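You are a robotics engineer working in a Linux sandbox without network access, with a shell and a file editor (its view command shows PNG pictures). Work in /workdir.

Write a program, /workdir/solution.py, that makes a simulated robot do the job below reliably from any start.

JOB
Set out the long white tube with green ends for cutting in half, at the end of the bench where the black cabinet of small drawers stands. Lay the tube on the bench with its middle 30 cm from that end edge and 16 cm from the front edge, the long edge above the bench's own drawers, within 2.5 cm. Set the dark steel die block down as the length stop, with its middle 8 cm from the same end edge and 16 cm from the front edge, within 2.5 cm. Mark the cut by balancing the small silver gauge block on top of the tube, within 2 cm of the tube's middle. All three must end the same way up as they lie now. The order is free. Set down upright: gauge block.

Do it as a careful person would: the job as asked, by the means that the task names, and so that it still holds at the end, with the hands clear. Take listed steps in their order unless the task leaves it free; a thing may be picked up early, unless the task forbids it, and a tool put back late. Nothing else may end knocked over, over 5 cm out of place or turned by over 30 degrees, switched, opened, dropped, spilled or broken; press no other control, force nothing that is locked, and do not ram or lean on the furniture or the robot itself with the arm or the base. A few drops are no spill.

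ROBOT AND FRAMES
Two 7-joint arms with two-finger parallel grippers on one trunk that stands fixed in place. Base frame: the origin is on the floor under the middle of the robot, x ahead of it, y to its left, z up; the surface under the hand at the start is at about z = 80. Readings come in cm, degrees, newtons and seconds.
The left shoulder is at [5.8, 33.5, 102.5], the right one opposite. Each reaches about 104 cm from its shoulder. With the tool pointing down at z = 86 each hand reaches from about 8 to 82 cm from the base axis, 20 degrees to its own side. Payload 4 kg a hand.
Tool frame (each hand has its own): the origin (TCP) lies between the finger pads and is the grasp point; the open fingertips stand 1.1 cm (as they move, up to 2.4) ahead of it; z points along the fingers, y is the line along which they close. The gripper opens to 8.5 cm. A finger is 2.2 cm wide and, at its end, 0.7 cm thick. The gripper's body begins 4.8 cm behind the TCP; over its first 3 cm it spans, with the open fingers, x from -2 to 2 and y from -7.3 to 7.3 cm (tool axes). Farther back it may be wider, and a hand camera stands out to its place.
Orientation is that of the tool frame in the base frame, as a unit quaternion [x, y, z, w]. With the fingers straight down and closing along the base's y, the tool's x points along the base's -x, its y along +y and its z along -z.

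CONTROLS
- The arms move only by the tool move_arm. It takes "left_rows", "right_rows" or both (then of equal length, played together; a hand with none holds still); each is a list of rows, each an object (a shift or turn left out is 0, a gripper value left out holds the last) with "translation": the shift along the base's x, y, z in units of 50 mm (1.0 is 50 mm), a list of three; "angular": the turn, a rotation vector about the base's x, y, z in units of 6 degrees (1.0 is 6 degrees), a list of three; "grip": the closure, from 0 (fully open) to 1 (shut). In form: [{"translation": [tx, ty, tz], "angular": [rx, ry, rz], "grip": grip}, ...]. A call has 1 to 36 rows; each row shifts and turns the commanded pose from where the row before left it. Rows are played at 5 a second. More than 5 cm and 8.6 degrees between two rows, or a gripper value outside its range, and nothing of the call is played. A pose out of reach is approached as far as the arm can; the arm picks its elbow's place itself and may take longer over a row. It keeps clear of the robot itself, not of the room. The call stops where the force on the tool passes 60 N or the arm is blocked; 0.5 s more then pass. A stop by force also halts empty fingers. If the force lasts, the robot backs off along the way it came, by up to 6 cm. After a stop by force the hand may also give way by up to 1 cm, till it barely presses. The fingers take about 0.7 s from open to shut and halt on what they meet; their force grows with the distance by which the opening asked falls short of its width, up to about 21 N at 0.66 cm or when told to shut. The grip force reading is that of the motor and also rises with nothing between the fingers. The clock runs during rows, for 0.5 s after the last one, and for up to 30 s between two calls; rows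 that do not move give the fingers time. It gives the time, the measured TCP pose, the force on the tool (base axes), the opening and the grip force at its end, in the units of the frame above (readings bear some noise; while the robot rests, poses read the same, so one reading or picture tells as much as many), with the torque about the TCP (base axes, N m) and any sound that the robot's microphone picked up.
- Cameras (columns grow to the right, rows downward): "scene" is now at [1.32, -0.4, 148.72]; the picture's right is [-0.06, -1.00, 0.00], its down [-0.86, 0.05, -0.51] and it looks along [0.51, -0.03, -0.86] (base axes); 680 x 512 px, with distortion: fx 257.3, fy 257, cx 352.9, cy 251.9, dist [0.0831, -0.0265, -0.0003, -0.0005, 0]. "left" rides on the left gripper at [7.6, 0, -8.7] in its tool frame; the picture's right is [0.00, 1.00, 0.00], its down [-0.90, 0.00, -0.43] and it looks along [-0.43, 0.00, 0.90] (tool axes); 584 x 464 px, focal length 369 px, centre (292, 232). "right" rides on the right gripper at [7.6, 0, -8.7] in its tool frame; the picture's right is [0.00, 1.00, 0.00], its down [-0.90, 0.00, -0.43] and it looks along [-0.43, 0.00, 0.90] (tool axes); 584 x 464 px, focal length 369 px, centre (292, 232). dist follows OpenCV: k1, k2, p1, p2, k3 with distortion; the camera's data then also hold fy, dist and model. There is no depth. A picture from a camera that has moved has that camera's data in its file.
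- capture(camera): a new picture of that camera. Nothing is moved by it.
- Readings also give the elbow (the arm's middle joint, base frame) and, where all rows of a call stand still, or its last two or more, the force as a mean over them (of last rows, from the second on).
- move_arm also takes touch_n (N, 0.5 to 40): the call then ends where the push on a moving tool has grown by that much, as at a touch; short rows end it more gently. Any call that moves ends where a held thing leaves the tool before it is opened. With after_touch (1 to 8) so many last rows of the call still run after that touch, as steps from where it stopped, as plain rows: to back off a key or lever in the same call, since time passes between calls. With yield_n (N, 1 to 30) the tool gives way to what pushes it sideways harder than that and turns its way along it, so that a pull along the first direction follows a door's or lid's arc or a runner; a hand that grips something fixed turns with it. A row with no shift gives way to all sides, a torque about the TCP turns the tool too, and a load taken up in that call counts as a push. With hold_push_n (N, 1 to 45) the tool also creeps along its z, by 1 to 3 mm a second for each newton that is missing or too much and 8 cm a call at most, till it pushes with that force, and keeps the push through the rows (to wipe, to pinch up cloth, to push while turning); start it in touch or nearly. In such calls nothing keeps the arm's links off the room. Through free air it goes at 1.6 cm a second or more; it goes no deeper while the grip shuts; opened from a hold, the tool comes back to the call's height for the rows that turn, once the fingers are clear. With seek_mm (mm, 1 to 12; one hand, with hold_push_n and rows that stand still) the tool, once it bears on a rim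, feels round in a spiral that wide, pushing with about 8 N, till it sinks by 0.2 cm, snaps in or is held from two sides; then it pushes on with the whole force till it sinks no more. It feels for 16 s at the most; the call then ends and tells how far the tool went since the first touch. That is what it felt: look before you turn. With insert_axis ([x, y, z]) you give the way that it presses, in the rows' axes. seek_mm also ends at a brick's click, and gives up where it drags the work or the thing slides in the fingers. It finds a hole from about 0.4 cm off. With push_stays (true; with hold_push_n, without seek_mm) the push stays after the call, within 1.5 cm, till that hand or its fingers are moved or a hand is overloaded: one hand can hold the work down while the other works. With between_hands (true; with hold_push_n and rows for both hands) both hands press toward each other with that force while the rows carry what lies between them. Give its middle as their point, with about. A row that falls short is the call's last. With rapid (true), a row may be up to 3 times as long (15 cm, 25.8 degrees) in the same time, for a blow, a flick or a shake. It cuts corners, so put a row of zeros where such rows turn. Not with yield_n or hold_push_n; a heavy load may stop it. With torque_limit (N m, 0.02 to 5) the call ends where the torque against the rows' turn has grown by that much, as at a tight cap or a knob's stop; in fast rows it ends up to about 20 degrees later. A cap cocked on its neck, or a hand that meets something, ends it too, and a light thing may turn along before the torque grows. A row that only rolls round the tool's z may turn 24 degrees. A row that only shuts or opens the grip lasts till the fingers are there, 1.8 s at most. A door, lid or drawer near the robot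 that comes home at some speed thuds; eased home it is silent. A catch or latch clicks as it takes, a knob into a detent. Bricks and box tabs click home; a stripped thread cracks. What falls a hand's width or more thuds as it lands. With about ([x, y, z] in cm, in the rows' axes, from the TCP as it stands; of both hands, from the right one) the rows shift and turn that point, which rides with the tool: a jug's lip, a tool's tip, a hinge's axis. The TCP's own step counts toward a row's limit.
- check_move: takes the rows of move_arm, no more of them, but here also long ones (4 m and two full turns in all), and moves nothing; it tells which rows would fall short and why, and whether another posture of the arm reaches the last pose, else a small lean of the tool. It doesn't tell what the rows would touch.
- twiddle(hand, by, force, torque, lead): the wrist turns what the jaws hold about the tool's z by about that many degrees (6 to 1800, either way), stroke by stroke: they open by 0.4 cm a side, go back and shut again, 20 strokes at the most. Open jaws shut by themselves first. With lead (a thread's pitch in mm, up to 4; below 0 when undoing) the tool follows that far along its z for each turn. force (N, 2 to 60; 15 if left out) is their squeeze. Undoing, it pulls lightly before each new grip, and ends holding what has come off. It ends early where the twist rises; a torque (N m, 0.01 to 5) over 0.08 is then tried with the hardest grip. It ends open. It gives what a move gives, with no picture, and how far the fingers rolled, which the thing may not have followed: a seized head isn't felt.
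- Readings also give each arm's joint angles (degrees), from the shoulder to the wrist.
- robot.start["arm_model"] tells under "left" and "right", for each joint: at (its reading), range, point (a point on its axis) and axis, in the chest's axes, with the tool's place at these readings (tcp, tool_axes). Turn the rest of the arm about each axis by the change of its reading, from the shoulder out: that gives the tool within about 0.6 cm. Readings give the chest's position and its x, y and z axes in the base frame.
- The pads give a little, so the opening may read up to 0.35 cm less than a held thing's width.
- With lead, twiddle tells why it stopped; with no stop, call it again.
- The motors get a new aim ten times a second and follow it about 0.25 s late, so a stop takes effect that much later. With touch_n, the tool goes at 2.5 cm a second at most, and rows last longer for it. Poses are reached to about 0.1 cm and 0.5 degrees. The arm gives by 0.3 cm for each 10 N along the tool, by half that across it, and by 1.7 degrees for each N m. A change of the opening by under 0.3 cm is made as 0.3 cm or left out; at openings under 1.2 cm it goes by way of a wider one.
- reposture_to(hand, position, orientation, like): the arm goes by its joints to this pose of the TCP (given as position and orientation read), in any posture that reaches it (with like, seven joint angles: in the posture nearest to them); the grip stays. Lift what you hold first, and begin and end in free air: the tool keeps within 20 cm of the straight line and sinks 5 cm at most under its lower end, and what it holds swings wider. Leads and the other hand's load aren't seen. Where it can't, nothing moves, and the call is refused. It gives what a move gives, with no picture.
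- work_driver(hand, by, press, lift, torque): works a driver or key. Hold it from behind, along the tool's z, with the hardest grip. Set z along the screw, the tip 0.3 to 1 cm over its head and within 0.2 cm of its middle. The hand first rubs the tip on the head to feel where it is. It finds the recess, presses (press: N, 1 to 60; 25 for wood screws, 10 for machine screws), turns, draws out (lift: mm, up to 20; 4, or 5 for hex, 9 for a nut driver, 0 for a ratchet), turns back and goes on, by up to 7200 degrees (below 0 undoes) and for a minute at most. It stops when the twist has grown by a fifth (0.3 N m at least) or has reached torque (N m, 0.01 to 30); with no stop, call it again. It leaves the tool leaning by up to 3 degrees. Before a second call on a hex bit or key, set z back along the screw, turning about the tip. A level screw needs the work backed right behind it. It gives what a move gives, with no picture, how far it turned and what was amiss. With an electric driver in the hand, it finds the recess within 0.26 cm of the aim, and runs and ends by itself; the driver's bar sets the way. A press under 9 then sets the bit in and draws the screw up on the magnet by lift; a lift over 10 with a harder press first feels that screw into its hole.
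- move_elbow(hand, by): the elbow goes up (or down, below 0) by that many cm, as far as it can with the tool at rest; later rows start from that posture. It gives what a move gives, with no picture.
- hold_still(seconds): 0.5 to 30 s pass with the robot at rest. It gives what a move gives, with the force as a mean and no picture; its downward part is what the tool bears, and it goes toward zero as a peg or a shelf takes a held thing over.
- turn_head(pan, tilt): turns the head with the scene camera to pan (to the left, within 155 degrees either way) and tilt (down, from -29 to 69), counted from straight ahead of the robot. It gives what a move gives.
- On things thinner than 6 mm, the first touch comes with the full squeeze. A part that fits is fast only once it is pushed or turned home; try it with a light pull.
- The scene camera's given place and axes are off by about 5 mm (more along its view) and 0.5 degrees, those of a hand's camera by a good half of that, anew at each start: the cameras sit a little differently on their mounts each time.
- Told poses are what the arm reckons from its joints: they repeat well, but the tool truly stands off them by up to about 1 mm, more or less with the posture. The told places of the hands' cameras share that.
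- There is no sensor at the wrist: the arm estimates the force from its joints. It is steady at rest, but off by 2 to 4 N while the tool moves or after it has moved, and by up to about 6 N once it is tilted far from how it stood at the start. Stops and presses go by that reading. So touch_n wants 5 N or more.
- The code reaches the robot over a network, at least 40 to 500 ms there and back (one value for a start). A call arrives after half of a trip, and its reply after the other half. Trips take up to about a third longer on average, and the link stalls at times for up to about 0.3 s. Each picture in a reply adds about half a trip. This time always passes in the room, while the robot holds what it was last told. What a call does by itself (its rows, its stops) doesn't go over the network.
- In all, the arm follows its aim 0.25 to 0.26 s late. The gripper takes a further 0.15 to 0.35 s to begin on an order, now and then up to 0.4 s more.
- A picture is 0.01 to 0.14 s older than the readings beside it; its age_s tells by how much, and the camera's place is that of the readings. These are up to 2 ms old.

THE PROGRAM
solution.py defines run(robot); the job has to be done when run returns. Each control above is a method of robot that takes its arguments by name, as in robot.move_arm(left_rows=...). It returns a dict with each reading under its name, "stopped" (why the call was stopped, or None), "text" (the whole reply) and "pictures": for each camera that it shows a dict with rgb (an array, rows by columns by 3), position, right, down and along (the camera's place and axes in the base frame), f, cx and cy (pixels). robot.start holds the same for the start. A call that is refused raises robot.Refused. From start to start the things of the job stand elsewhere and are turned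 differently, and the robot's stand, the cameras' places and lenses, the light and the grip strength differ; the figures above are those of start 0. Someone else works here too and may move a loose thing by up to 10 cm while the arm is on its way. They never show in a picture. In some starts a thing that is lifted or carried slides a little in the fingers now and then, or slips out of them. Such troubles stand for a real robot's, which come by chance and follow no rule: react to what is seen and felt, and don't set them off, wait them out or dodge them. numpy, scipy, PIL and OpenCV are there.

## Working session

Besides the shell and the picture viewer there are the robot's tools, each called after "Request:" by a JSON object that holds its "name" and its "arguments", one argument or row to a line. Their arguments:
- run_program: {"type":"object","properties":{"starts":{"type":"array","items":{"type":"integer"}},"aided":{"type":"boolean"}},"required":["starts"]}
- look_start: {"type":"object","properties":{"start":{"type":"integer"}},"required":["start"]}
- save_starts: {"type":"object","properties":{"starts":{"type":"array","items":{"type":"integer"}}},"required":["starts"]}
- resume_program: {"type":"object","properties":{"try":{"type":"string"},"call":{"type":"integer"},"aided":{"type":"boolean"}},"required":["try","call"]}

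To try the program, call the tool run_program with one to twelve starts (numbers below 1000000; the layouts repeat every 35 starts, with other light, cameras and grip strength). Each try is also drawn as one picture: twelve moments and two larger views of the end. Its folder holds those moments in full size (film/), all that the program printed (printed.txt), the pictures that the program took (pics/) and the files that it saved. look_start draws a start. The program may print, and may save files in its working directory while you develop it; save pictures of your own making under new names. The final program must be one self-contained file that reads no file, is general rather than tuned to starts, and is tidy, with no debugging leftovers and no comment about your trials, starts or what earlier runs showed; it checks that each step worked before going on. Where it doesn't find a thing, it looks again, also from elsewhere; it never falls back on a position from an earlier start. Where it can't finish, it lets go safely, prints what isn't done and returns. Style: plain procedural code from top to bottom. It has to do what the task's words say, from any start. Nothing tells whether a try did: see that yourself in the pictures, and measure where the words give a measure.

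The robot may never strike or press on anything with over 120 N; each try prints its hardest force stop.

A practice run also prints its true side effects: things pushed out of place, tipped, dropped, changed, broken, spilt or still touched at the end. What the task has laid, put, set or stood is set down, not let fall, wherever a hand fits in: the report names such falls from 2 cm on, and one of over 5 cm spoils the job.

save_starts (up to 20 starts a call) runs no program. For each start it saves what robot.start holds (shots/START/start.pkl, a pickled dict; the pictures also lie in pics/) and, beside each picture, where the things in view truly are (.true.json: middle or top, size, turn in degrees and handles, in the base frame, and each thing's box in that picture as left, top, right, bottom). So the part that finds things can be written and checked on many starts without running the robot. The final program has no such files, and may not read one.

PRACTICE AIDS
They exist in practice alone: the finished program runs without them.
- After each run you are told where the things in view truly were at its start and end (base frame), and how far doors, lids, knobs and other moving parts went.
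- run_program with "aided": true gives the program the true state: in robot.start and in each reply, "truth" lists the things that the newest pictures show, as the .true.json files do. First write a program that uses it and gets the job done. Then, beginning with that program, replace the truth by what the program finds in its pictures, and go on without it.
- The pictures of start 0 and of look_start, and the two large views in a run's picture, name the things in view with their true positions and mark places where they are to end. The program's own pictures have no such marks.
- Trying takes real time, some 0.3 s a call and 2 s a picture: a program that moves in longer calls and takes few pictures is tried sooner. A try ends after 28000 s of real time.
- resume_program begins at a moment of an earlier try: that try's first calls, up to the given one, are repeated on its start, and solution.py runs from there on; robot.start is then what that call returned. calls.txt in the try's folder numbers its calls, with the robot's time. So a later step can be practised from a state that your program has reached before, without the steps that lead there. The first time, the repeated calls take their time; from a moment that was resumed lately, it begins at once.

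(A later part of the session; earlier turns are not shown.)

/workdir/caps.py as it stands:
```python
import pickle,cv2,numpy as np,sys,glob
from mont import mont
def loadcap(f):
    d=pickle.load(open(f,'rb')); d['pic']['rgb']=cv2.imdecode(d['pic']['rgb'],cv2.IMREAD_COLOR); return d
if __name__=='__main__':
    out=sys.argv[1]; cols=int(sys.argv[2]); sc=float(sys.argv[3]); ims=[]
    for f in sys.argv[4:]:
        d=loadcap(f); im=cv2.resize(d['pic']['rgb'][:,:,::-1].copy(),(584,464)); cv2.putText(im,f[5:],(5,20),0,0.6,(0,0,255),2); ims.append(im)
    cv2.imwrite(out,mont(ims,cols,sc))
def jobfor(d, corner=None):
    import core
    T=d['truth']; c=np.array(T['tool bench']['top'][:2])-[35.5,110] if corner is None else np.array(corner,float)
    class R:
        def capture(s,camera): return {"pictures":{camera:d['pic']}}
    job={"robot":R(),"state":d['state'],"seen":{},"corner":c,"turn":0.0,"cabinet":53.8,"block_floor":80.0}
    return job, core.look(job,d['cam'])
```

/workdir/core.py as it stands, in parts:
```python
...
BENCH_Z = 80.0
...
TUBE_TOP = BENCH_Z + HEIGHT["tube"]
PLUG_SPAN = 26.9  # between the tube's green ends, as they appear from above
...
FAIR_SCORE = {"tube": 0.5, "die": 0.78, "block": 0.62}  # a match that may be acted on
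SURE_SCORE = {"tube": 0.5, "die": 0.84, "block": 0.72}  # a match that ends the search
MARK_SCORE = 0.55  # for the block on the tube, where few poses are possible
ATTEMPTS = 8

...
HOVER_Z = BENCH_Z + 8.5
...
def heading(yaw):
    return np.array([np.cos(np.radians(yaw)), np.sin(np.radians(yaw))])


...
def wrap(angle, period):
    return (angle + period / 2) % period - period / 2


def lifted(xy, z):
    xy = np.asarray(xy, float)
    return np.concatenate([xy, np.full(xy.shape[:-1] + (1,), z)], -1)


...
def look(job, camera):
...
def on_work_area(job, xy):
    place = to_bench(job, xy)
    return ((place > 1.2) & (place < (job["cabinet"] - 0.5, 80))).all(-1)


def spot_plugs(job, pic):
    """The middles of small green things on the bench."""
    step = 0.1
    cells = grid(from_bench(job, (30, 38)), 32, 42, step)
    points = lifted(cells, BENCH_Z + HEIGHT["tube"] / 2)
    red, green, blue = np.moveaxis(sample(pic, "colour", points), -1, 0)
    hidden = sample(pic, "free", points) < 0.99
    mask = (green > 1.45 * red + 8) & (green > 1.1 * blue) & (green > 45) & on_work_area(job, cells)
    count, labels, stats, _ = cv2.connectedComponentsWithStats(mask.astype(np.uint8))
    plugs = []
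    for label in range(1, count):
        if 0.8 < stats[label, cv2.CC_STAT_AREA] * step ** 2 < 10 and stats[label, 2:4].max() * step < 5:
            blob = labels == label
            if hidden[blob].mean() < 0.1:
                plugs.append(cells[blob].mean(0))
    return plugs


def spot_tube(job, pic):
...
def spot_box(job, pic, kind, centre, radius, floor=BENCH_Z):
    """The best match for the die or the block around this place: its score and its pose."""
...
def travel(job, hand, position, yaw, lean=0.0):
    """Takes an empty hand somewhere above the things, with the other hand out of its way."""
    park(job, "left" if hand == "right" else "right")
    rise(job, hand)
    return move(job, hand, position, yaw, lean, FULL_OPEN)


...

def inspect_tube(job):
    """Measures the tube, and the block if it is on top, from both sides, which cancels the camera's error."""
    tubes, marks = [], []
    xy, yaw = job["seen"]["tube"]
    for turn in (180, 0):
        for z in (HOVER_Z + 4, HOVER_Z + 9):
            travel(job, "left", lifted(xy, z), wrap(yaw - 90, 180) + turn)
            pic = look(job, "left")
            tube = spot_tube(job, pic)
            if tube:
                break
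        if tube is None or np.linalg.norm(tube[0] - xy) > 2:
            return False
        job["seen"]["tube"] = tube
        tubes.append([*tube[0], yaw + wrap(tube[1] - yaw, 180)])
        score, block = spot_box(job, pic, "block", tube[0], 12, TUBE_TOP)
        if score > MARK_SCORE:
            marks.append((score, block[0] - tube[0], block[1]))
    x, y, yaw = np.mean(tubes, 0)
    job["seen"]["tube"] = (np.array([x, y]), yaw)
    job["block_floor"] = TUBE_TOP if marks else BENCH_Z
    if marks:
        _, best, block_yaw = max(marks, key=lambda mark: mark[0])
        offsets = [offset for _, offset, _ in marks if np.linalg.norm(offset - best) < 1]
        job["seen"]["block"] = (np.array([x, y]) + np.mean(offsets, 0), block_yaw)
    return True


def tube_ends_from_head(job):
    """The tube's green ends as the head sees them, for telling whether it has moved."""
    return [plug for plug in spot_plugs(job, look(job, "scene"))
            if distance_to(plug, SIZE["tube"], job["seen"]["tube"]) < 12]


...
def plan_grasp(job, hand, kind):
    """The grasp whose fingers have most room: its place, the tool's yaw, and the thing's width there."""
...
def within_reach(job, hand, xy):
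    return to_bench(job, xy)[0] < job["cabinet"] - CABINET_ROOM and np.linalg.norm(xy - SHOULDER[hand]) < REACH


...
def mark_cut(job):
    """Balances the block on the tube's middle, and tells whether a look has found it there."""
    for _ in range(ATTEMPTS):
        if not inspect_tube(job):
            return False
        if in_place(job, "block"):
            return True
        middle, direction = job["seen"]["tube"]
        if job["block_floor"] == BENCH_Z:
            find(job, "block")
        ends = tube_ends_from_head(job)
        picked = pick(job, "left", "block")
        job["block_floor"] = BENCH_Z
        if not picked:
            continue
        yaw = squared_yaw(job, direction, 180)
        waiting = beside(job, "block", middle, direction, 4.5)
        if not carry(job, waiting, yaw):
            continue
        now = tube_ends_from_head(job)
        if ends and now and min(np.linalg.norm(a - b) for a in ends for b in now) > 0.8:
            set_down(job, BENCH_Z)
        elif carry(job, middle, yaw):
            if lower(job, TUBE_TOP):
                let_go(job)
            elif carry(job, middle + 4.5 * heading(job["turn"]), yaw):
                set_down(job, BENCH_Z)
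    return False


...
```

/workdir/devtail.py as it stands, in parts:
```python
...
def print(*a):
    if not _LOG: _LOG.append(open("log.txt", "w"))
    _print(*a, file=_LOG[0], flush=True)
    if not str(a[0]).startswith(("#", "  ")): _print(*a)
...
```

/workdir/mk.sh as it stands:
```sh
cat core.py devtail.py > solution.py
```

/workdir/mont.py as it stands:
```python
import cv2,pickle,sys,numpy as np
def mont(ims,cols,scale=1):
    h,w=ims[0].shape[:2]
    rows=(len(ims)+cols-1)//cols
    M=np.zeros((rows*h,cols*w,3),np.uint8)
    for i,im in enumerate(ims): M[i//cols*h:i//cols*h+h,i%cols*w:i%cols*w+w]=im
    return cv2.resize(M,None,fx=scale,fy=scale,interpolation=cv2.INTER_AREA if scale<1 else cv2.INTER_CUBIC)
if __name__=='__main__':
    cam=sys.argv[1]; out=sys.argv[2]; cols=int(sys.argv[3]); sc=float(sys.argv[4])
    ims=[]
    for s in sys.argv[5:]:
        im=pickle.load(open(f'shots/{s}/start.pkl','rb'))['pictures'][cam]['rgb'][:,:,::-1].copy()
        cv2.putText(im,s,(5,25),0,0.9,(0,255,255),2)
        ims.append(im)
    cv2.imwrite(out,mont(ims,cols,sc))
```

```bash
cd /workdir && python3 - <<'EOF'
s=open('core.py').read()
def rep(a,b):
    global s
    assert s.count(a)==1,(s.count(a),a)
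    s=s.replace(a,b)
def between(a,b,new):
    global s
    i=s.index(a); j=s.index(b,i)
    s=s[:i]+new+s[j:]
rep("(green > 1.45 * red + 8) & (green > 1.1 * blue)","(green > 1.25 * red + 8) & (green > 1.1 * blue)")
rep("if 0.8 < stats[label","if 0.35 < stats[label")
rep('''MARK_SCORE = 0.55  # for the block on the tube, where few poses are possible
''','''MARK_SCORE = 0.5  # for the block on the tube, where two views agree
''')
between('def inspect_tube(','def tube_ends_from_head','''def measure_tube(job, hand, turn):
    """Looks at the tube from close by, square to it. Gives the picture if the tube is still about there."""
    xy, yaw = job["seen"]["tube"]
    for z in (HOVER_Z + 4, HOVER_Z + 9):
        travel(job, hand, lifted(xy, z), wrap(yaw - 90, 180) + turn)
        pic = look(job, hand)
        pose = spot_tube(job, pic)
        if pose:
            job["seen"]["tube"] = (pose[0], yaw + wrap(pose[1] - yaw, 180))
            return pic if np.linalg.norm(pose[0] - xy) < 2 else None
    return None


def inspect_tube(job):
    """Measures the tube, and the block if it is on top, from both sides, which cancels the camera's error."""
    tubes, marks = [], []
    for turn in (180, 0):
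        pic = measure_tube(job, "left", turn)
        if pic is None:
            return False
        tubes.append(job["seen"]["tube"])
        score, block = spot_box(job, pic, "block", tubes[-1][0], 12, TUBE_TOP)
        if score > MARK_SCORE:
            marks.append((score, block[0] - tubes[-1][0], block[1]))
    middle = (tubes[0][0] + tubes[1][0]) / 2
    job["seen"]["tube"] = (middle, (tubes[0][1] + tubes[1][1]) / 2)
    job["block_floor"] = BENCH_Z
    if marks:
        score, best, yaw = max(marks, key=lambda mark: mark[0])
        offsets = [offset for _, offset, _ in marks if np.linalg.norm(offset - best) < 1]
        if len(offsets) == 2 or score > FAIR_SCORE["block"]:
            job["seen"]["block"] = (middle + np.mean(offsets, 0), yaw)
            job["block_floor"] = TUBE_TOP
    return True


''')
rep('''    xy, yaw = job["seen"]["tube"]
    travel(job, hand, lifted(xy, HOVER_Z + 4), wrap(yaw - 90, 180))
    pose = spot_tube(job, look(job, hand))
    if pose is None:
        return None
    job["seen"]["tube"] = pose
    place, yaw, across = plan_grasp(job, hand, "tube")
    if not within_reach(job, hand, pose[0]) or not travel(job, hand, lifted(place, HOVER_Z), yaw):
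        return None
    far_end = pose[0] + PLUG_SPAN / 2 * heading(yaw)
''','''    if measure_tube(job, hand, 0) is None:
        return None
    middle = job["seen"]["tube"][0]
    place, yaw, across = plan_grasp(job, hand, "tube")
    if not within_reach(job, hand, middle) or not travel(job, hand, lifted(place, HOVER_Z), yaw):
        return None
    far_end = middle + PLUG_SPAN / 2 * heading(yaw)
''')
rep('''        if ends and now and min(np.linalg.norm(a - b) for a in ends for b in now) > 0.8:''','''        if 0.8 < min((np.linalg.norm(a - b) for a in ends for b in now), default=0) < PLUG_SPAN / 2:''')
open('core.py','w').write(s)
EOF
sh mk.sh; python3 - <<'EOF'
import sys; sys.path.insert(0,'/workdir')
from caps import *
import core
sp=[];ex=0;n=0
for f in sorted(glob.glob('/workdir/runs/00[789]*/cap_*.pkl')):
    d=loadcap(f)
    if 'tool bench' not in d['truth'] or 'shipping tube' not in d['truth']: continue
    job,pic=jobfor(d); pl=core.spot_plugs(job,pic); t=d['truth']['shipping tube']; n+=1
    ends=[np.array(t['centre'][:2])+k*13.3*core.heading(t['yaw']) for k in(-1,1)]
    bad=[p for p in pl if min(np.linalg.norm(p-e) for e in ends)>2.5]
    if bad: print(f[14:],d['cam'],'false',np.round(bad,1).tolist())
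    elif len(pl)==2: sp.append(np.linalg.norm(pl[0]-pl[1]))
    elif len(pl)>2: print(f[14:],'split',np.round(pl,1).tolist())
print(n,len(sp),np.percentile(sp,[0,5,50,95,100]).round(2))
EOF
```

```text
007_start3/cap_032.pkl right false [[75.8, -23.8]]
008_start3/cap_050.pkl right false [[67.8, -23.8]]
009_start30/cap_032.pkl right false [[76.2, -23.8]]
408 234 [26.3  26.44 26.92 27.93 28.01]
```

```bash
cd /workdir && python3 - <<'EOF'
s=open('core.py').read()
def rep(a,b):
    global s
    assert s.count(a)==1,(s.count(a),a)
    s=s.replace(a,b)
rep(" & (green > 45) & on_work_area(job, cells)"," & (green > 45)")
rep("            if hidden[blob].mean() < 0.1:","            if hidden[blob].mean() < 0.1 and on_work_area(job, cells[blob].mean(0)):")
rep('''    return ((place > 1.2) & (place < (job["cabinet"] - 0.5, 80))).all(-1)''','''    return 1.2 < place[0] < job["cabinet"] - 0.5 and 1.2 < place[1] < 80''')
open('core.py','w').write(s)
EOF
sh mk.sh; cat > ev_plugs.py <<'EOF'
from caps import *
import core
sp=[];ex=0;n=0
for f in sorted(sum([glob.glob(f'runs/{p}/cap_*.pkl') for p in sys.argv[1:]],[])):
    d=loadcap(f)
    if 'tool bench' not in d['truth'] or 'shipping tube' not in d['truth']: continue
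    job,pic=jobfor(d); pl=core.spot_plugs(job,pic); t=d['truth']['shipping tube']; n+=1
    ends=[np.array(t['centre'][:2])+k*13.3*core.heading(t['yaw']) for k in(-1,1)]
    bad=[p for p in pl if min(np.linalg.norm(p-e) for e in ends)>2.5]
    if bad: print(f[5:],d['cam'],'false',np.round(bad,1).tolist())
    elif len(pl)==2: sp.append(np.linalg.norm(pl[0]-pl[1]))
    elif len(pl)>2: print(f[5:],'split',np.round(pl,1).tolist())
print(n,len(sp),np.percentile(sp,[0,5,50,95,100]).round(2))
EOF
python3 ev_plugs.py '00[789]*'
```

```text
408 237 [26.3  26.44 26.91 27.93 28.01]
```

Request:
{"name": "run_program", "arguments": {
  "starts": [1,2,5,7,9,11,13,14,15,16],
  "aided": true
}}

```text
start 1: the program ran to its end; ended at 160 s after 76 calls; force stops 0; side effects: none; picture: runs/010_start1/film.png
truly, at the start (base frame, cm): shipping tube middle [60.8, -4.2, 80.7], turned 90.0 degrees; crimp die middle [52.2, -21.2, 81.9], turned 99.0 degrees; gauge block middle [53.4, 20.2, 81.0], turned -136.0 degrees; rag middle [60.1, 39.5, 80.2], its own corners [[70.8, 36.8, 80.1], [70.7, 36.9, 80.3], [51.2, 33.7, 80.3], [51.1, 33.5, 80.1]], 59% lying open; top left small parts cabinet drawer middle [86.5, 14.6, 104.8], slid to 0.0 (shut 0.0, open 12.5); oil can middle [80.0, 30.1, 89.3], turned -90.0 degrees; second left small parts cabinet drawer middle [86.5, 14.6, 97.5], slid to 0.0 (shut 0.0, open 12.5); top second small parts cabinet drawer middle [86.5, 4.9, 104.8], slid to 0.0 (shut 0.0, open 12.5); third left small parts cabinet drawer middle [86.5, 14.6, 90.2], slid to 0.0 (shut 0.0, open 12.5); second second small parts cabinet drawer middle [86.5, 4.9, 97.5], slid to 0.0 (shut 0.0, open 12.5); demagnetiser run button middle [62.2,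 50.8, 86.8], slid to -0.0 (shut 0.0, open 0.4); third second small parts cabinet drawer middle [86.5, 4.9, 90.2], slid to 0.0 (shut 0.0, open 12.5); bottom left small parts cabinet drawer middle [86.5, 14.6, 82.9], slid to 0.0 (shut 0.0, open 12.5); tweezers middle [40.4, 50.0, 80.5], turned -90.0 degrees; top right small parts cabinet drawer middle [86.5, -14.5, 104.8], slid to 0.0 (shut 0.0, open 12.5); top third small parts cabinet drawer middle [86.5, -4.8, 104.8], slid to 0.0 (shut 0.0, open 12.5)
truly, at the end (base frame, cm): shipping tube middle [41.2, 0.1, 80.7], turned 90.0 degrees; crimp die middle [41.1, -21.5, 81.9], turned 90.0 degrees; gauge block middle [41.2, -0.1, 82.4], turned -90.0 degrees; tweezers middle [40.4, 50.0, 80.5], turned -90.0 degrees; demagnetiser run button middle [62.2, 50.8, 86.8], slid to -0.0 (shut 0.0, open 0.4); rag middle [60.1, 39.5, 80.2], its own corners [[70.8, 36.8, 80.1], [70.7, 36.9, 80.3], [51.2, 33.7, 80.3], [51.1, 33.5, 80.1]], 59% lying open; press punch middle [44.0, 69.7, 80.9], turned -90.0 degrees
truly, parts that move: top left small parts cabinet drawer slides from 0 (shut) to 125 (open) mm: 0 at the start, 0 to 0 on the way, 0 at the end; second left small parts cabinet drawer slides from 0 (shut) to 125 (open) mm: 0 at the start, 0 to 0 on the way, 0 at the end; top second small parts cabinet drawer slides from 0 (shut) to 125 (open) mm: 0 at the start, 0 to 0 on the way, 0 at the end; third left small parts cabinet drawer slides from 0 (shut) to 125 (open) mm: 0 at the start, 0 to 0 on the way, 0 at the end; second second small parts cabinet drawer slides from 0 (shut) to 125 (open) mm: 0 at the start, 0 to 0 on the way, 0 at the end; demagnetiser run button slides from 0 (shut) to 4 (open) mm: -0 at the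 start, -0 to -0 on the way, -0 at the end; third second small parts cabinet drawer slides from 0 (shut) to 125 (open) mm: 0 at the start, 0 to 0 on the way, 0 at the end; bottom left small parts cabinet drawer slides from 0 (shut) to 125 (open) mm: 0 at the start, 0 to 0 on the way, 0 at the end
All three things are in place.

start 2: the program ran to its end; ended at 170 s after 83 calls; force stops 0; side effects: none; picture: runs/010_start2/film.png
truly, at the start (base frame, cm): shipping tube middle [70.1, -4.5, 80.7], turned 90.0 degrees; tool bench top [60.5, 80.0, 80.0], turned 90.0 degrees; crimp die middle [51.2, -23.4, 81.9], turned 1.0 degrees; gauge block middle [51.6, 24.0, 81.0], turned 111.0 degrees; top left small parts cabinet drawer middle [86.5, 14.6, 104.8], slid to 0.0 (shut 0.0, open 12.5); top second small parts cabinet drawer middle [86.5, 4.9, 104.8], slid to 0.0 (shut 0.0, open 12.5); rag middle [60.1, 39.5, 80.2], its own corners [[70.8, 36.8, 80.1], [70.7, 36.9, 80.3], [51.2, 33.7, 80.3], [51.1, 33.5, 80.1]], 59% lying open; top right small parts cabinet drawer middle [86.5, -14.5, 104.8], slid to 0.0 (shut 0.0, open 12.5); second left small parts cabinet drawer middle [86.5, 14.6, 97.5], slid to 0.0 (shut 0.0, open 12.5)
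truly, at the end (base frame, cm): shipping tube middle [41.2, 0.4, 80.7], turned 90.0 degrees; crimp die middle [41.0, -21.8, 81.9], turned 0.0 degrees; gauge block middle [41.3, 0.3, 82.4], turned 90.0 degrees; tweezers middle [39.6, 50.0, 80.5], turned -90.0 degrees; demagnetiser run button middle [62.2, 50.8, 86.8], slid to -0.0 (shut 0.0, open 0.4); rag middle [60.1, 39.5, 80.2], its own corners [[70.8, 36.8, 80.1], [70.7, 36.9, 80.3], [51.2, 33.7, 80.3], [51.1, 33.5, 80.1]], 59% lying open; press punch middle [44.0, 69.7, 80.9], turned -90.0 degrees
truly, parts that move: top left small parts cabinet drawer slides from 0 (shut) to 125 (open) mm: 0 at the start, 0 to 0 on the way, 0 at the end; top second small parts cabinet drawer slides from 0 (shut) to 125 (open) mm: 0 at the start, 0 to 0 on the way, 0 at the end; top right small parts cabinet drawer slides from 0 (shut) to 125 (open) mm: 0 at the start, 0 to 0 on the way, 0 at the end; second left small parts cabinet drawer slides from 0 (shut) to 125 (open) mm: 0 at the start, 0 to 0 on the way, 0 at the end; demagnetiser run button slides from 0 (shut) to 4 (open) mm: -0 at the start, -0 to -0 on the way, -0 at the end; tool bench upper drawer slides from 0 (shut) to 336 (open) mm: 0 at the start, 0 to 0 on the way, 0 at the end; second right small parts cabinet drawer slides from 0 (shut) to 125 (open) mm: 0 at the start, 0 to 0 on the way, 0 at the end; top third small parts cabinet drawer slides from 0 (shut) to 125 (open) mm: 0 at the start, 0 to 0 on the way, 0 at the end
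All three things are in place.

start 5: the program ran to its end; ended at 213 s after 101 calls; force stops 0; side effects: none; picture: runs/010_start5/film.png
truly, at the start (base frame, cm): shipping tube middle [59.4, -8.0, 80.7], turned 90.0 degrees; tool bench top [60.5, 75.0, 80.0], turned 90.0 degrees; crimp die middle [54.0, -27.0, 81.9], turned 90.0 degrees; gauge block middle [55.7, 20.8, 81.0], turned 27.0 degrees; top right small parts cabinet drawer middle [86.5, -19.5, 104.8], slid to 0.0 (shut 0.0, open 12.5); second right small parts cabinet drawer middle [86.5, -19.5, 97.5], slid to 0.0 (shut 0.0, open 12.5); rag middle [60.1, 34.5, 80.2], its own corners [[70.8, 31.8, 80.1], [70.7, 31.9, 80.3], [51.2, 28.7, 80.3], [51.1, 28.5, 80.1]], 59% lying open; top left small parts cabinet drawer middle [86.5, 9.6, 104.8], slid to 0.0 (shut 0.0, open 12.5); third right small parts cabinet drawer middle [86.5, -19.5, 90.2], slid to 0.0 (shut 0.0, open 12.5); top second small parts cabinet drawer middle [86.5, -0.1, 104.8], slid to 0.0 (shut 0.0, open 12.5); tool bench upper drawer middle [44.4, -8.0, 64.1], slid to 0.0 (shut 0.0, open 33.6); second left small parts cabinet drawer middle [86.5, 9.6, 97.5], slid to 0.0 (shut 0.0, open 12.5); second second small parts cabinet drawer middle [86.5, -0.1, 97.5], slid to 0.0 (shut 0.0, open 12.5); top third small parts cabinet drawer middle [86.5, -9.8, 104.8], slid to 0.0 (shut 0.0, open 12.5); second third small parts cabinet drawer middle [86.5, -9.8, 97.5], slid to 0.0 (shut 0.0, open 12.5); oil can middle [80.0, 25.1, 89.3], turned -90.0 degrees
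truly, at the end (base frame, cm): shipping tube middle [41.1, -4.6, 80.7], turned 91.0 degrees; tool bench top [60.5, 75.0, 80.0], turned 90.0 degrees; crimp die middle [41.1, -26.8, 81.9], turned 91.0 degrees; gauge block middle [41.2, -4.8, 82.4], turned 91.0 degrees; tweezers middle [39.6, 45.0, 80.5], turned -90.0 degrees; demagnetiser run button middle [62.2, 45.8, 86.8], slid to -0.0 (shut 0.0, open 0.4); press punch middle [44.0, 64.7, 80.9], turned -90.0 degrees; rag middle [60.1, 34.5, 80.2], its own corners [[70.8, 31.8, 80.1], [70.7, 31.9, 80.3], [51.2, 28.7, 80.3], [51.1, 28.5, 80.1]], 59% lying open; demagnetiser power switch middle [61.7, 66.8, 86.2], turned to 0.0 degrees (shut 0.0, open 90.0)
truly, parts that move: top right small parts cabinet drawer slides from 0 (shut) to 125 (open) mm: 0 at the start, 0 to 0 on the way, 0 at the end; second right small parts cabinet drawer slides from 0 (shut) to 125 (open) mm: 0 at the start, 0 to 0 on the way, 0 at the end; top left small parts cabinet drawer slides from 0 (shut) to 125 (open) mm: 0 at the start, 0 to 0 on the way, 0 at the end; third right small parts cabinet drawer slides from 0 (shut) to 125 (open) mm: 0 at the start, 0 to 0 on the way, 0 at the end; top second small parts cabinet drawer slides from 0 (shut) to 125 (open) mm: 0 at the start, 0 to 0 on the way, 0 at the end; tool bench upper drawer slides from 0 (shut) to 336 (open) mm: 0 at the start, 0 to 0 on the way, 0 at the end; second left small parts cabinet drawer slides from 0 (shut) to 125 (open) mm: 0 at the start, 0 to 0 on the way, 0 at the end; second second small parts cabinet drawer slides from 0 (shut) to 125 (open) mm: 0 at the start, 0 to 0 on the way, 0 at the end
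All three things are in place.

start 7: the program ran to its end; ended at 193 s after 80 calls; force stops 0; side effects: none; picture: runs/010_start7/film.png
truly, at the start (base frame, cm): shipping tube middle [57.8, -3.9, 80.7], turned 90.0 degrees; tool bench top [55.5, 80.0, 80.0], turned 90.0 degrees; crimp die middle [47.0, -23.8, 81.9], turned 100.0 degrees; gauge block middle [50.6, 16.7, 81.0], turned 139.0 degrees; top right small parts cabinet drawer middle [81.5, -14.5, 104.8], slid to 0.0 (shut 0.0, open 12.5); second right small parts cabinet drawer middle [81.5, -14.5, 97.5], slid to 0.0 (shut 0.0, open 12.5); top left small parts cabinet drawer middle [81.5, 14.6, 104.8], slid to 0.0 (shut 0.0, open 12.5); third right small parts cabinet drawer middle [81.5, -14.5, 90.2], slid to 0.0 (shut 0.0, open 12.5); top second small parts cabinet drawer middle [81.5, 4.9, 104.8], slid to 0.0 (shut 0.0, open 12.5); top third small parts cabinet drawer middle [81.5, -4.8, 104.8], slid to 0.0 (shut 0.0, open 12.5); second third small parts cabinet drawer middle [81.5, -4.8, 97.5], slid to 0.0 (shut 0.0, open 12.5); second left small parts cabinet drawer middle [81.5, 14.6, 97.5], slid to 0.0 (shut 0.0, open 12.5); second second small parts cabinet drawer middle [81.5, 4.9, 97.5], slid to 0.0 (shut 0.0, open 12.5); bottom right small parts cabinet drawer middle [81.5, -14.5, 82.9], slid to 0.0 (shut 0.0, open 12.5); third third small parts cabinet drawer middle [81.5, -4.8, 90.2], slid to 0.0 (shut 0.0, open 12.5); rag middle [55.1, 39.5, 80.2], its own corners [[65.8, 36.8, 80.1], [65.7, 36.9, 80.3], [46.2, 33.7, 80.3], [46.1, 33.5, 80.1]], 59% lying open
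truly, at the end (base frame, cm): shipping tube middle [35.9, 0.5, 80.7], turned 91.0 degrees; crimp die middle [36.1, -21.3, 81.9], turned 90.0 degrees; gauge block middle [35.8, 0.1, 82.4], turned 90.0 degrees; tweezers middle [32.6, 50.0, 80.5], turned -90.0 degrees; demagnetiser run button middle [57.2, 50.8, 86.8], slid to -0.0 (shut 0.0, open 0.4); rag middle [55.1, 39.5, 80.2], its own corners [[65.8, 36.8, 80.1], [65.7, 36.9, 80.3], [46.2, 33.7, 80.3], [46.1, 33.5, 80.1]], 59% lying open; press punch middle [39.0, 69.7, 80.9], turned -90.0 degrees; demagnetiser power switch middle [56.7, 71.8, 86.2], turned to 0.0 degrees (shut 0.0, open 90.0)
truly, parts that move: top right small parts cabinet drawer slides from 0 (shut) to 125 (open) mm: 0 at the start, 0 to 0 on the way, 0 at the end; second right small parts cabinet drawer slides from 0 (shut) to 125 (open) mm: 0 at the start, 0 to 0 on the way, 0 at the end; top left small parts cabinet drawer slides from 0 (shut) to 125 (open) mm: 0 at the start, 0 to 0 on the way, 0 at the end; third right small parts cabinet drawer slides from 0 (shut) to 125 (open) mm: 0 at the start, 0 to 0 on the way, 0 at the end; top second small parts cabinet drawer slides from 0 (shut) to 125 (open) mm: 0 at the start, 0 to 0 on the way, 0 at the end; top third small parts cabinet drawer slides from 0 (shut) to 125 (open) mm: 0 at the start, 0 to 0 on the way, 0 at the end; second third small parts cabinet drawer slides from 0 (shut) to 125 (open) mm: 0 at the start, 0 to 0 on the way, 0 at the end; second left small parts cabinet drawer slides from 0 (shut) to 125 (open) mm: 0 at the start, 0 to 0 on the way, 0 at the end
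All three things are in place.

start 9: the program ran to its end; ended at 152 s after 74 calls; force stops 0; side effects: none; picture: runs/010_start9/film.png
truly, at the start (base frame, cm): shipping tube middle [61.7, -10.4, 80.7], turned 90.0 degrees; crimp die middle [54.0, -28.0, 81.9], turned -12.0 degrees; gauge block middle [55.2, 21.1, 81.0], turned -12.0 degrees; top right small parts cabinet drawer middle [86.5, -19.5, 104.8], slid to 0.0 (shut 0.0, open 12.5); rag middle [60.1, 34.5, 80.2], its own corners [[70.8, 31.8, 80.1], [70.7, 31.9, 80.3], [51.2, 28.7, 80.3], [51.1, 28.5, 80.1]], 59% lying open; top left small parts cabinet drawer middle [86.5, 9.6, 104.8], slid to 0.0 (shut 0.0, open 12.5); second right small parts cabinet drawer middle [86.5, -19.5, 97.5], slid to 0.0 (shut 0.0, open 12.5); top second small parts cabinet drawer middle [86.5, -0.1, 104.8], slid to 0.0 (shut 0.0, open 12.5); second left small parts cabinet drawer middle [86.5, 9.6, 97.5], slid to 0.0 (shut 0.0, open 12.5)
truly, at the end (base frame, cm): shipping tube middle [41.1, -4.8, 80.7], turned 90.0 degrees; tool bench top [60.5, 75.0, 80.0], turned 90.0 degrees; crimp die middle [40.8, -26.9, 81.9], turned 0.0 degrees; gauge block middle [41.3, -4.9, 82.4], turned 90.0 degrees; tweezers middle [41.3, 45.0, 80.5], turned -90.0 degrees; demagnetiser run button middle [62.2, 45.8, 86.8], slid to -0.0 (shut 0.0, open 0.4); press punch middle [44.0, 64.7, 80.9], turned -90.0 degrees; rag middle [60.1, 34.5, 80.2], its own corners [[70.8, 31.8, 80.1], [70.7, 31.9, 80.3], [51.2, 28.7, 80.3], [51.1, 28.5, 80.1]], 59% lying open; demagnetiser power switch middle [61.7, 66.8, 86.2], turned to 0.0 degrees (shut 0.0, open 90.0)
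truly, parts that move: top right small parts cabinet drawer slides from 0 (shut) to 125 (open) mm: 0 at the start, 0 to 0 on the way, 0 at the end; top left small parts cabinet drawer slides from 0 (shut) to 125 (open) mm: 0 at the start, 0 to 0 on the way, 0 at the end; second right small parts cabinet drawer slides from 0 (shut) to 125 (open) mm: 0 at the start, 0 to 0 on the way, 0 at the end; top second small parts cabinet drawer slides from 0 (shut) to 125 (open) mm: 0 at the start, 0 to 0 on the way, 0 at the end; second left small parts cabinet drawer slides from 0 (shut) to 125 (open) mm: 0 at the start, 0 to 0 on the way, 0 at the end; demagnetiser run button slides from 0 (shut) to 4 (open) mm: -0 at the start, -0 to -0 on the way, -0 at the end; demagnetiser power switch turns from 0 (shut) to 90 (open) degrees: 0 at the start, 0 to 0 on the way, 0 at the end; tool bench upper drawer slides from 0 (shut) to 336 (open) mm: 0 at the start, 0 to 0 on the way, 0 at the end
All three things are in place.

start 11: the program ran to its end; ended at 407 s after 273 calls; force stops 0; side effects: none; picture: runs/010_start11/film.png
truly, at the start (base frame, cm): shipping tube middle [57.0, -8.3, 80.7], turned 90.0 degrees; crimp die middle [49.6, -25.1, 81.9], turned 106.0 degrees; gauge block middle [48.2, 23.5, 81.0], turned 125.0 degrees; top second small parts cabinet drawer middle [81.5, -0.1, 104.8], slid to 0.0 (shut 0.0, open 12.5); second left small parts cabinet drawer middle [81.5, 9.6, 97.5], slid to 0.0 (shut 0.0, open 12.5); second second small parts cabinet drawer middle [81.5, -0.1, 97.5], slid to 0.0 (shut 0.0, open 12.5); third left small parts cabinet drawer middle [81.5, 9.6, 90.2], slid to 0.0 (shut 0.0, open 12.5); top third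 small parts cabinet drawer middle [81.5, -9.9, 104.8], slid to 0.0 (shut 0.0, open 12.5); third second small parts cabinet drawer middle [81.5, -0.1, 90.2], slid to 0.0 (shut 0.0, open 12.5); oil can middle [75.0, 25.0, 89.3], turned -90.0 degrees; second third small parts cabinet drawer middle [81.5, -9.9, 97.5], slid to 0.0 (shut 0.0, open 12.5); third third small parts cabinet drawer middle [81.5, -9.9, 90.2], slid to 0.0 (shut 0.0, open 12.5); bottom left small parts cabinet drawer middle [81.5, 9.6, 82.9], slid to 0.0 (shut 0.0, open 12.5); top right small parts cabinet drawer middle [81.5, -19.5, 104.8], slid to 0.0 (shut 0.0, open 12.5); bottom second small parts cabinet drawer middle [81.5, -0.1, 82.9], slid to 0.0 (shut 0.0, open 12.5); second right small parts cabinet drawer middle [81.5, -19.5, 97.5], slid to 0.0 (shut 0.0, open 12.5)
truly, at the end (base frame, cm): shipping tube middle [57.0, -8.3, 80.7], turned 90.0 degrees; tool bench top [55.5, 75.0, 80.0], turned 90.0 degrees; crimp die middle [49.6, -25.1, 81.9], turned 106.0 degrees; gauge block middle [48.2, 23.5, 81.0], turned 125.0 degrees; tweezers middle [34.6, 43.6, 80.5], turned -90.0 degrees; demagnetiser run button middle [57.2, 45.8, 86.8], slid to -0.0 (shut 0.0, open 0.4); rag middle [55.1, 34.5, 80.2], its own corners [[65.8, 31.8, 80.1], [65.7, 31.9, 80.3], [46.2, 28.7, 80.3], [46.1, 28.5, 80.1]], 59% lying open; press punch middle [39.0, 64.7, 80.9], turned -90.0 degrees; demagnetiser power switch middle [56.8, 66.8, 86.2], turned to 0.0 degrees (shut 0.0, open 90.0)
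truly, parts that move: top second small parts cabinet drawer slides from 0 (shut) to 125 (open) mm: 0 at the start, 0 to 0 on the way, 0 at the end; second left small parts cabinet drawer slides from 0 (shut) to 125 (open) mm: 0 at the start, 0 to 0 on the way, 0 at the end; second second small parts cabinet drawer slides from 0 (shut) to 125 (open) mm: 0 at the start, 0 to 0 on the way, 0 at the end; third left small parts cabinet drawer slides from 0 (shut) to 125 (open) mm: 0 at the start, 0 to 0 on the way, 0 at the end; top third small parts cabinet drawer slides from 0 (shut) to 125 (open) mm: 0 at the start, 0 to 0 on the way, 0 at the end; third second small parts cabinet drawer slides from 0 (shut) to 125 (open) mm: 0 at the start, 0 to 0 on the way, 0 at the end; second third small parts cabinet drawer slides from 0 (shut) to 125 (open) mm: 0 at the start, 0 to 0 on the way, 0 at the end; third third small parts cabinet drawer slides from 0 (shut) to 125 (open) mm: 0 at the start, 0 to 0 on the way, 0 at the end
Not seen in place: tube, die, block

start 13: the program ran to its end; ended at 158 s after 74 calls; force stops 0; side effects: none; picture: runs/010_start13/film.png
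truly, at the start (base frame, cm): shipping tube middle [61.2, -3.5, 80.7], turned 90.0 degrees; crimp die middle [45.8, -21.3, 81.9], turned 146.0 degrees; gauge block middle [48.9, 17.8, 81.0], turned -143.0 degrees; top left small parts cabinet drawer middle [81.5, 14.6, 104.8], slid to 0.0 (shut 0.0, open 12.5); second left small parts cabinet drawer middle [81.5, 14.6, 97.5], slid to 0.0 (shut 0.0, open 12.5); oil can middle [75.0, 30.1, 89.3], turned -90.0 degrees; rag middle [55.1, 39.5, 80.2], its own corners [[65.8, 36.8, 80.1], [65.7, 36.9, 80.3], [46.2, 33.7, 80.3], [46.1, 33.5, 80.1]], 59% lying open; third left small parts cabinet drawer middle [81.5, 14.6, 90.2], slid to 0.0 (shut 0.0, open 12.5); top second small parts cabinet drawer middle [81.5, 4.9, 104.8], slid to 0.0 (shut 0.0, open 12.5); second second small parts cabinet drawer middle [81.5, 4.9, 97.5], slid to 0.0 (shut 0.0, open 12.5); third second small parts cabinet drawer middle [81.5, 4.9, 90.2], slid to 0.0 (shut 0.0, open 12.5); bottom left small parts cabinet drawer middle [81.5, 14.6, 82.9], slid to 0.0 (shut 0.0, open 12.5); top third small parts cabinet drawer middle [81.5, -4.8, 104.8], slid to 0.0 (shut 0.0, open 12.5); second third small parts cabinet drawer middle [81.5, -4.8, 97.5], slid to 0.0 (shut 0.0, open 12.5); bottom second small parts cabinet drawer middle [81.5, 4.9, 82.9], slid to 0.0 (shut 0.0, open 12.5); demagnetiser run button middle [57.2, 50.8, 86.8], slid to -0.0 (shut 0.0, open 0.4)
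truly, at the end (base frame, cm): shipping tube middle [35.6, 0.2, 80.7], turned 90.0 degrees; crimp die middle [35.9, -22.0, 81.9], turned 180.0 degrees; gauge block middle [35.7, -0.1, 82.4], turned -90.0 degrees; tweezers middle [34.6, 50.0, 80.5], turned -90.0 degrees; demagnetiser run button middle [57.2, 50.8, 86.8], slid to -0.0 (shut 0.0, open 0.4); rag middle [55.1, 39.5, 80.2], its own corners [[65.8, 36.8, 80.1], [65.7, 36.9, 80.3], [46.2, 33.7, 80.3], [46.1, 33.5, 80.1]], 59% lying open; press punch middle [39.0, 69.7, 80.9], turned -90.0 degrees; demagnetiser power switch middle [56.7, 71.8, 86.2], turned to 0.0 degrees (shut 0.0, open 90.0)
truly, parts that move: top left small parts cabinet drawer slides from 0 (shut) to 125 (open) mm: 0 at the start, 0 to 0 on the way, 0 at the end; second left small parts cabinet drawer slides from 0 (shut) to 125 (open) mm: 0 at the start, 0 to 0 on the way, 0 at the end; third left small parts cabinet drawer slides from 0 (shut) to 125 (open) mm: 0 at the start, 0 to 0 on the way, 0 at the end; top second small parts cabinet drawer slides from 0 (shut) to 125 (open) mm: 0 at the start, 0 to 0 on the way, 0 at the end; second second small parts cabinet drawer slides from 0 (shut) to 125 (open) mm: 0 at the start, 0 to 0 on the way, 0 at the end; third second small parts cabinet drawer slides from 0 (shut) to 125 (open) mm: 0 at the start, 0 to 0 on the way, 0 at the end; bottom left small parts cabinet drawer slides from 0 (shut) to 125 (open) mm: 0 at the start, 0 to 0 on the way, 0 at the end; top third small parts cabinet drawer slides from 0 (shut) to 125 (open) mm: 0 at the start, 0 to 0 on the way, 0 at the end
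All three things are in place.

start 14: the program ran to its end; ended at 196 s after 90 calls; force stops 0; side effects: none; picture: runs/010_start14/film.png
truly, at the start (base frame, cm): shipping tube middle [59.8, -6.3, 80.7], turned 90.0 degrees; tool bench top [60.5, 80.0, 80.0], turned 90.0 degrees; crimp die middle [51.3, -24.6, 81.9], turned 89.0 degrees; gauge block middle [55.0, 20.6, 81.0], turned 23.0 degrees; rag middle [60.1, 39.5, 80.2], its own corners [[70.8, 36.8, 80.1], [70.7, 36.9, 80.3], [51.2, 33.7, 80.3], [51.1, 33.5, 80.1]], 59% lying open; top left small parts cabinet drawer middle [86.5, 14.6, 104.8], slid to 0.0 (shut 0.0, open 12.5); second left small parts cabinet drawer middle [86.5, 14.6, 97.5], slid to 0.0 (shut 0.0, open 12.5); oil can middle [80.0, 30.1, 89.3], turned -90.0 degrees; top second small parts cabinet drawer middle [86.5, 4.9, 104.8], slid to 0.0 (shut 0.0, open 12.5); second second small parts cabinet drawer middle [86.5, 4.9, 97.5], slid to 0.0 (shut 0.0, open 12.5); third left small parts cabinet drawer middle [86.5, 14.6, 90.2], slid to 0.0 (shut 0.0, open 12.5); third second small parts cabinet drawer middle [86.5, 4.9, 90.2], slid to 0.0 (shut 0.0, open 12.5); demagnetiser run button middle [62.2, 50.8, 86.8], slid to -0.0 (shut 0.0, open 0.4); bottom left small parts cabinet drawer middle [86.5, 14.6, 82.9], slid to 0.0 (shut 0.0, open 12.5); top third small parts cabinet drawer middle [86.5, -4.8, 104.8], slid to 0.0 (shut 0.0, open 12.5); second third small parts cabinet drawer middle [86.5, -4.8, 97.5], slid to 0.0 (shut 0.0, open 12.5)
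truly, at the end (base frame, cm): shipping tube middle [40.9, 0.0, 80.7], turned 90.0 degrees; crimp die middle [40.9, -22.3, 81.9], turned 90.0 degrees; gauge block middle [41.0, -0.3, 82.4], turned 90.0 degrees; tweezers middle [40.5, 50.0, 80.5], turned -90.0 degrees; demagnetiser run button middle [62.2, 50.8, 86.8], slid to -0.0 (shut 0.0, open 0.4); rag middle [60.1, 39.5, 80.2], its own corners [[70.8, 36.8, 80.1], [70.7, 36.9, 80.3], [51.2, 33.7, 80.3], [51.1, 33.5, 80.1]], 59% lying open; press punch middle [44.0, 69.7, 80.9], turned -90.0 degrees
truly, parts that move: top left small parts cabinet drawer slides from 0 (shut) to 125 (open) mm: 0 at the start, 0 to 0 on the way, 0 at the end; second left small parts cabinet drawer slides from 0 (shut) to 125 (open) mm: 0 at the start, 0 to 0 on the way, 0 at the end; top second small parts cabinet drawer slides from 0 (shut) to 125 (open) mm: 0 at the start, 0 to 0 on the way, 0 at the end; second second small parts cabinet drawer slides from 0 (shut) to 125 (open) mm: 0 at the start, 0 to 0 on the way, 0 at the end; third left small parts cabinet drawer slides from 0 (shut) to 125 (open) mm: 0 at the start, 0 to 0 on the way, 0 at the end; third second small parts cabinet drawer slides from 0 (shut) to 125 (open) mm: 0 at the start, 0 to 0 on the way, 0 at the end; demagnetiser run button slides from 0 (shut) to 4 (open) mm: -0 at the start, -0 to -0 on the way, -0 at the end; bottom left small parts cabinet drawer slides from 0 (shut) to 125 (open) mm: 0 at the start, 0 to 0 on the way, 0 at the end
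All three things are in place.

start 15: the program ran to its end; ended at 461 s after 273 calls; force stops 0; side effects: none; picture: runs/010_start15/film.png
truly, at the start (base frame, cm): shipping tube middle [54.7, -8.8, 80.7], turned 90.0 degrees; tool bench top [55.5, 75.0, 80.0], turned 90.0 degrees; crimp die middle [46.5, -29.3, 81.9], turned -129.0 degrees; gauge block middle [48.8, 17.6, 81.0], turned -158.0 degrees; top right small parts cabinet drawer middle [81.5, -19.5, 104.8], slid to 0.0 (shut 0.0, open 12.5); second right small parts cabinet drawer middle [81.5, -19.5, 97.5], slid to 0.0 (shut 0.0, open 12.5); top left small parts cabinet drawer middle [81.5, 9.6, 104.8], slid to 0.0 (shut 0.0, open 12.5); top second small parts cabinet drawer middle [81.5, -0.1, 104.8], slid to 0.0 (shut 0.0, open 12.5); third right small parts cabinet drawer middle [81.5, -19.5, 90.2], slid to 0.0 (shut 0.0, open 12.5); second left small parts cabinet drawer middle [81.5, 9.6, 97.5], slid to 0.0 (shut 0.0, open 12.5); second second small parts cabinet drawer middle [81.5, -0.1, 97.5], slid to 0.0 (shut 0.0, open 12.5); top third small parts cabinet drawer middle [81.5, -9.8, 104.8], slid to 0.0 (shut 0.0, open 12.5); second third small parts cabinet drawer middle [81.5, -9.8, 97.5], slid to 0.0 (shut 0.0, open 12.5); bottom right small parts cabinet drawer middle [81.5, -19.5, 82.9], slid to 0.0 (shut 0.0, open 12.5); third left small parts cabinet drawer middle [81.5, 9.6, 90.2], slid to 0.0 (shut 0.0, open 12.5); rag middle [55.1, 34.5, 80.2], its own corners [[65.8, 31.8, 80.1], [65.7, 31.9, 80.3], [46.2, 28.7, 80.3], [46.1, 28.5, 80.1]], 59% lying open
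truly, at the end (base frame, cm): shipping tube middle [54.7, -8.8, 80.7], turned 90.0 degrees; crimp die middle [46.5, -29.3, 81.9], turned -129.0 degrees; gauge block middle [48.8, 17.6, 81.0], turned -158.0 degrees; tweezers middle [34.6, 45.9, 80.5], turned -90.0 degrees; demagnetiser run button middle [57.2, 45.8, 86.8], slid to -0.0 (shut 0.0, open 0.4); rag middle [55.1, 34.5, 80.2], its own corners [[65.8, 31.8, 80.1], [65.7, 31.9, 80.3], [46.2, 28.7, 80.3], [46.1, 28.5, 80.1]], 59% lying open; press punch middle [39.0, 64.7, 80.9], turned -90.0 degrees; demagnetiser power switch middle [56.7, 66.8, 86.2], turned to 0.0 degrees (shut 0.0, open 90.0)
truly, parts that move: top right small parts cabinet drawer slides from 0 (shut) to 125 (open) mm: 0 at the start, 0 to 0 on the way, 0 at the end; second right small parts cabinet drawer slides from 0 (shut) to 125 (open) mm: 0 at the start, 0 to 0 on the way, 0 at the end; top left small parts cabinet drawer slides from 0 (shut) to 125 (open) mm: 0 at the start, 0 to 0 on the way, 0 at the end; top second small parts cabinet drawer slides from 0 (shut) to 125 (open) mm: 0 at the start, 0 to 0 on the way, 0 at the end; third right small parts cabinet drawer slides from 0 (shut) to 125 (open) mm: 0 at the start, 0 to 0 on the way, 0 at the end; second left small parts cabinet drawer slides from 0 (shut) to 125 (open) mm: 0 at the start, 0 to 0 on the way, 0 at the end; second second small parts cabinet drawer slides from 0 (shut) to 125 (open) mm: 0 at the start, 0 to 0 on the way, 0 at the end; top third small parts cabinet drawer slides from 0 (shut) to 125 (open) mm: 0 at the start, 0 to 0 on the way, 0 at the end
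Not seen in place: tube, die, block

start 16: the program ran to its end; ended at 179 s after 78 calls; force stops 0; side effects: none; picture: runs/010_start16/film.png
truly, at the start (base frame, cm): shipping tube middle [59.1, -1.2, 80.7], turned 90.0 degrees; tool bench top [60.5, 85.0, 80.0], turned 90.0 degrees; crimp die middle [51.9, -14.5, 81.9], turned -75.0 degrees; gauge block middle [51.6, 25.6, 81.0], turned 161.0 degrees; top right small parts cabinet drawer middle [86.5, -9.5, 104.8], slid to 0.0 (shut 0.0, open 12.5); second right small parts cabinet drawer middle [86.5, -9.5, 97.5], slid to 0.0 (shut 0.0, open 12.5); third right small parts cabinet drawer middle [86.5, -9.5, 90.2], slid to 0.0 (shut 0.0, open 12.5); top third small parts cabinet drawer middle [86.5, 0.1, 104.8], slid to 0.0 (shut 0.0, open 12.5); second third small parts cabinet drawer middle [86.5, 0.1, 97.5], slid to 0.0 (shut 0.0, open 12.5); bottom right small parts cabinet drawer middle [86.5, -9.5, 82.9], slid to 0.0 (shut 0.0, open 12.5); third third small parts cabinet drawer middle [86.5, 0.1, 90.2], slid to 0.0 (shut 0.0, open 12.5); tool bench upper drawer middle [44.4, 2.0, 64.1], slid to 0.0 (shut 0.0, open 33.6); rag middle [60.1, 44.5, 80.2], its own corners [[70.8, 41.8, 80.1], [70.7, 41.9, 80.3], [51.2, 38.7, 80.3], [51.1, 38.5, 80.1]], 59% lying open; bottom third small parts cabinet drawer middle [86.5, 0.1, 82.9], slid to 0.0 (shut 0.0, open 12.5)
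truly, at the end (base frame, cm): shipping tube middle [40.9, 4.7, 80.7], turned 90.0 degrees; crimp die middle [40.7, -17.5, 81.9], turned -90.0 degrees; gauge block middle [40.9, 5.0, 82.4], turned 89.0 degrees; tweezers middle [37.7, 55.0, 80.5], turned -90.0 degrees; demagnetiser run button middle [62.2, 55.8, 86.8], slid to -0.0 (shut 0.0, open 0.4); rag middle [60.1, 44.5, 80.2], its own corners [[70.8, 41.8, 80.1], [70.7, 41.9, 80.3], [51.2, 38.7, 80.3], [51.1, 38.5, 80.1]], 59% lying open; press punch middle [44.0, 74.7, 80.9], turned -90.0 degrees
truly, parts that move: top right small parts cabinet drawer slides from 0 (shut) to 125 (open) mm: 0 at the start, 0 to 0 on the way, 0 at the end; second right small parts cabinet drawer slides from 0 (shut) to 125 (open) mm: 0 at the start, 0 to 0 on the way, 0 at the end; third right small parts cabinet drawer slides from 0 (shut) to 125 (open) mm: 0 at the start, 0 to 0 on the way, 0 at the end; top third small parts cabinet drawer slides from 0 (shut) to 125 (open) mm: 0 at the start, 0 to 0 on the way, 0 at the end; second third small parts cabinet drawer slides from 0 (shut) to 125 (open) mm: 0 at the start, 0 to 0 on the way, 0 at the end; bottom right small parts cabinet drawer slides from 0 (shut) to 125 (open) mm: 0 at the start, 0 to 0 on the way, 0 at the end; third third small parts cabinet drawer slides from 0 (shut) to 125 (open) mm: 0 at the start, 0 to 0 on the way, 0 at the end; tool bench upper drawer slides from 0 (shut) to 336 (open) mm: 0 at the start, 0 to 0 on the way, 0 at the end
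All three things are in place.
```

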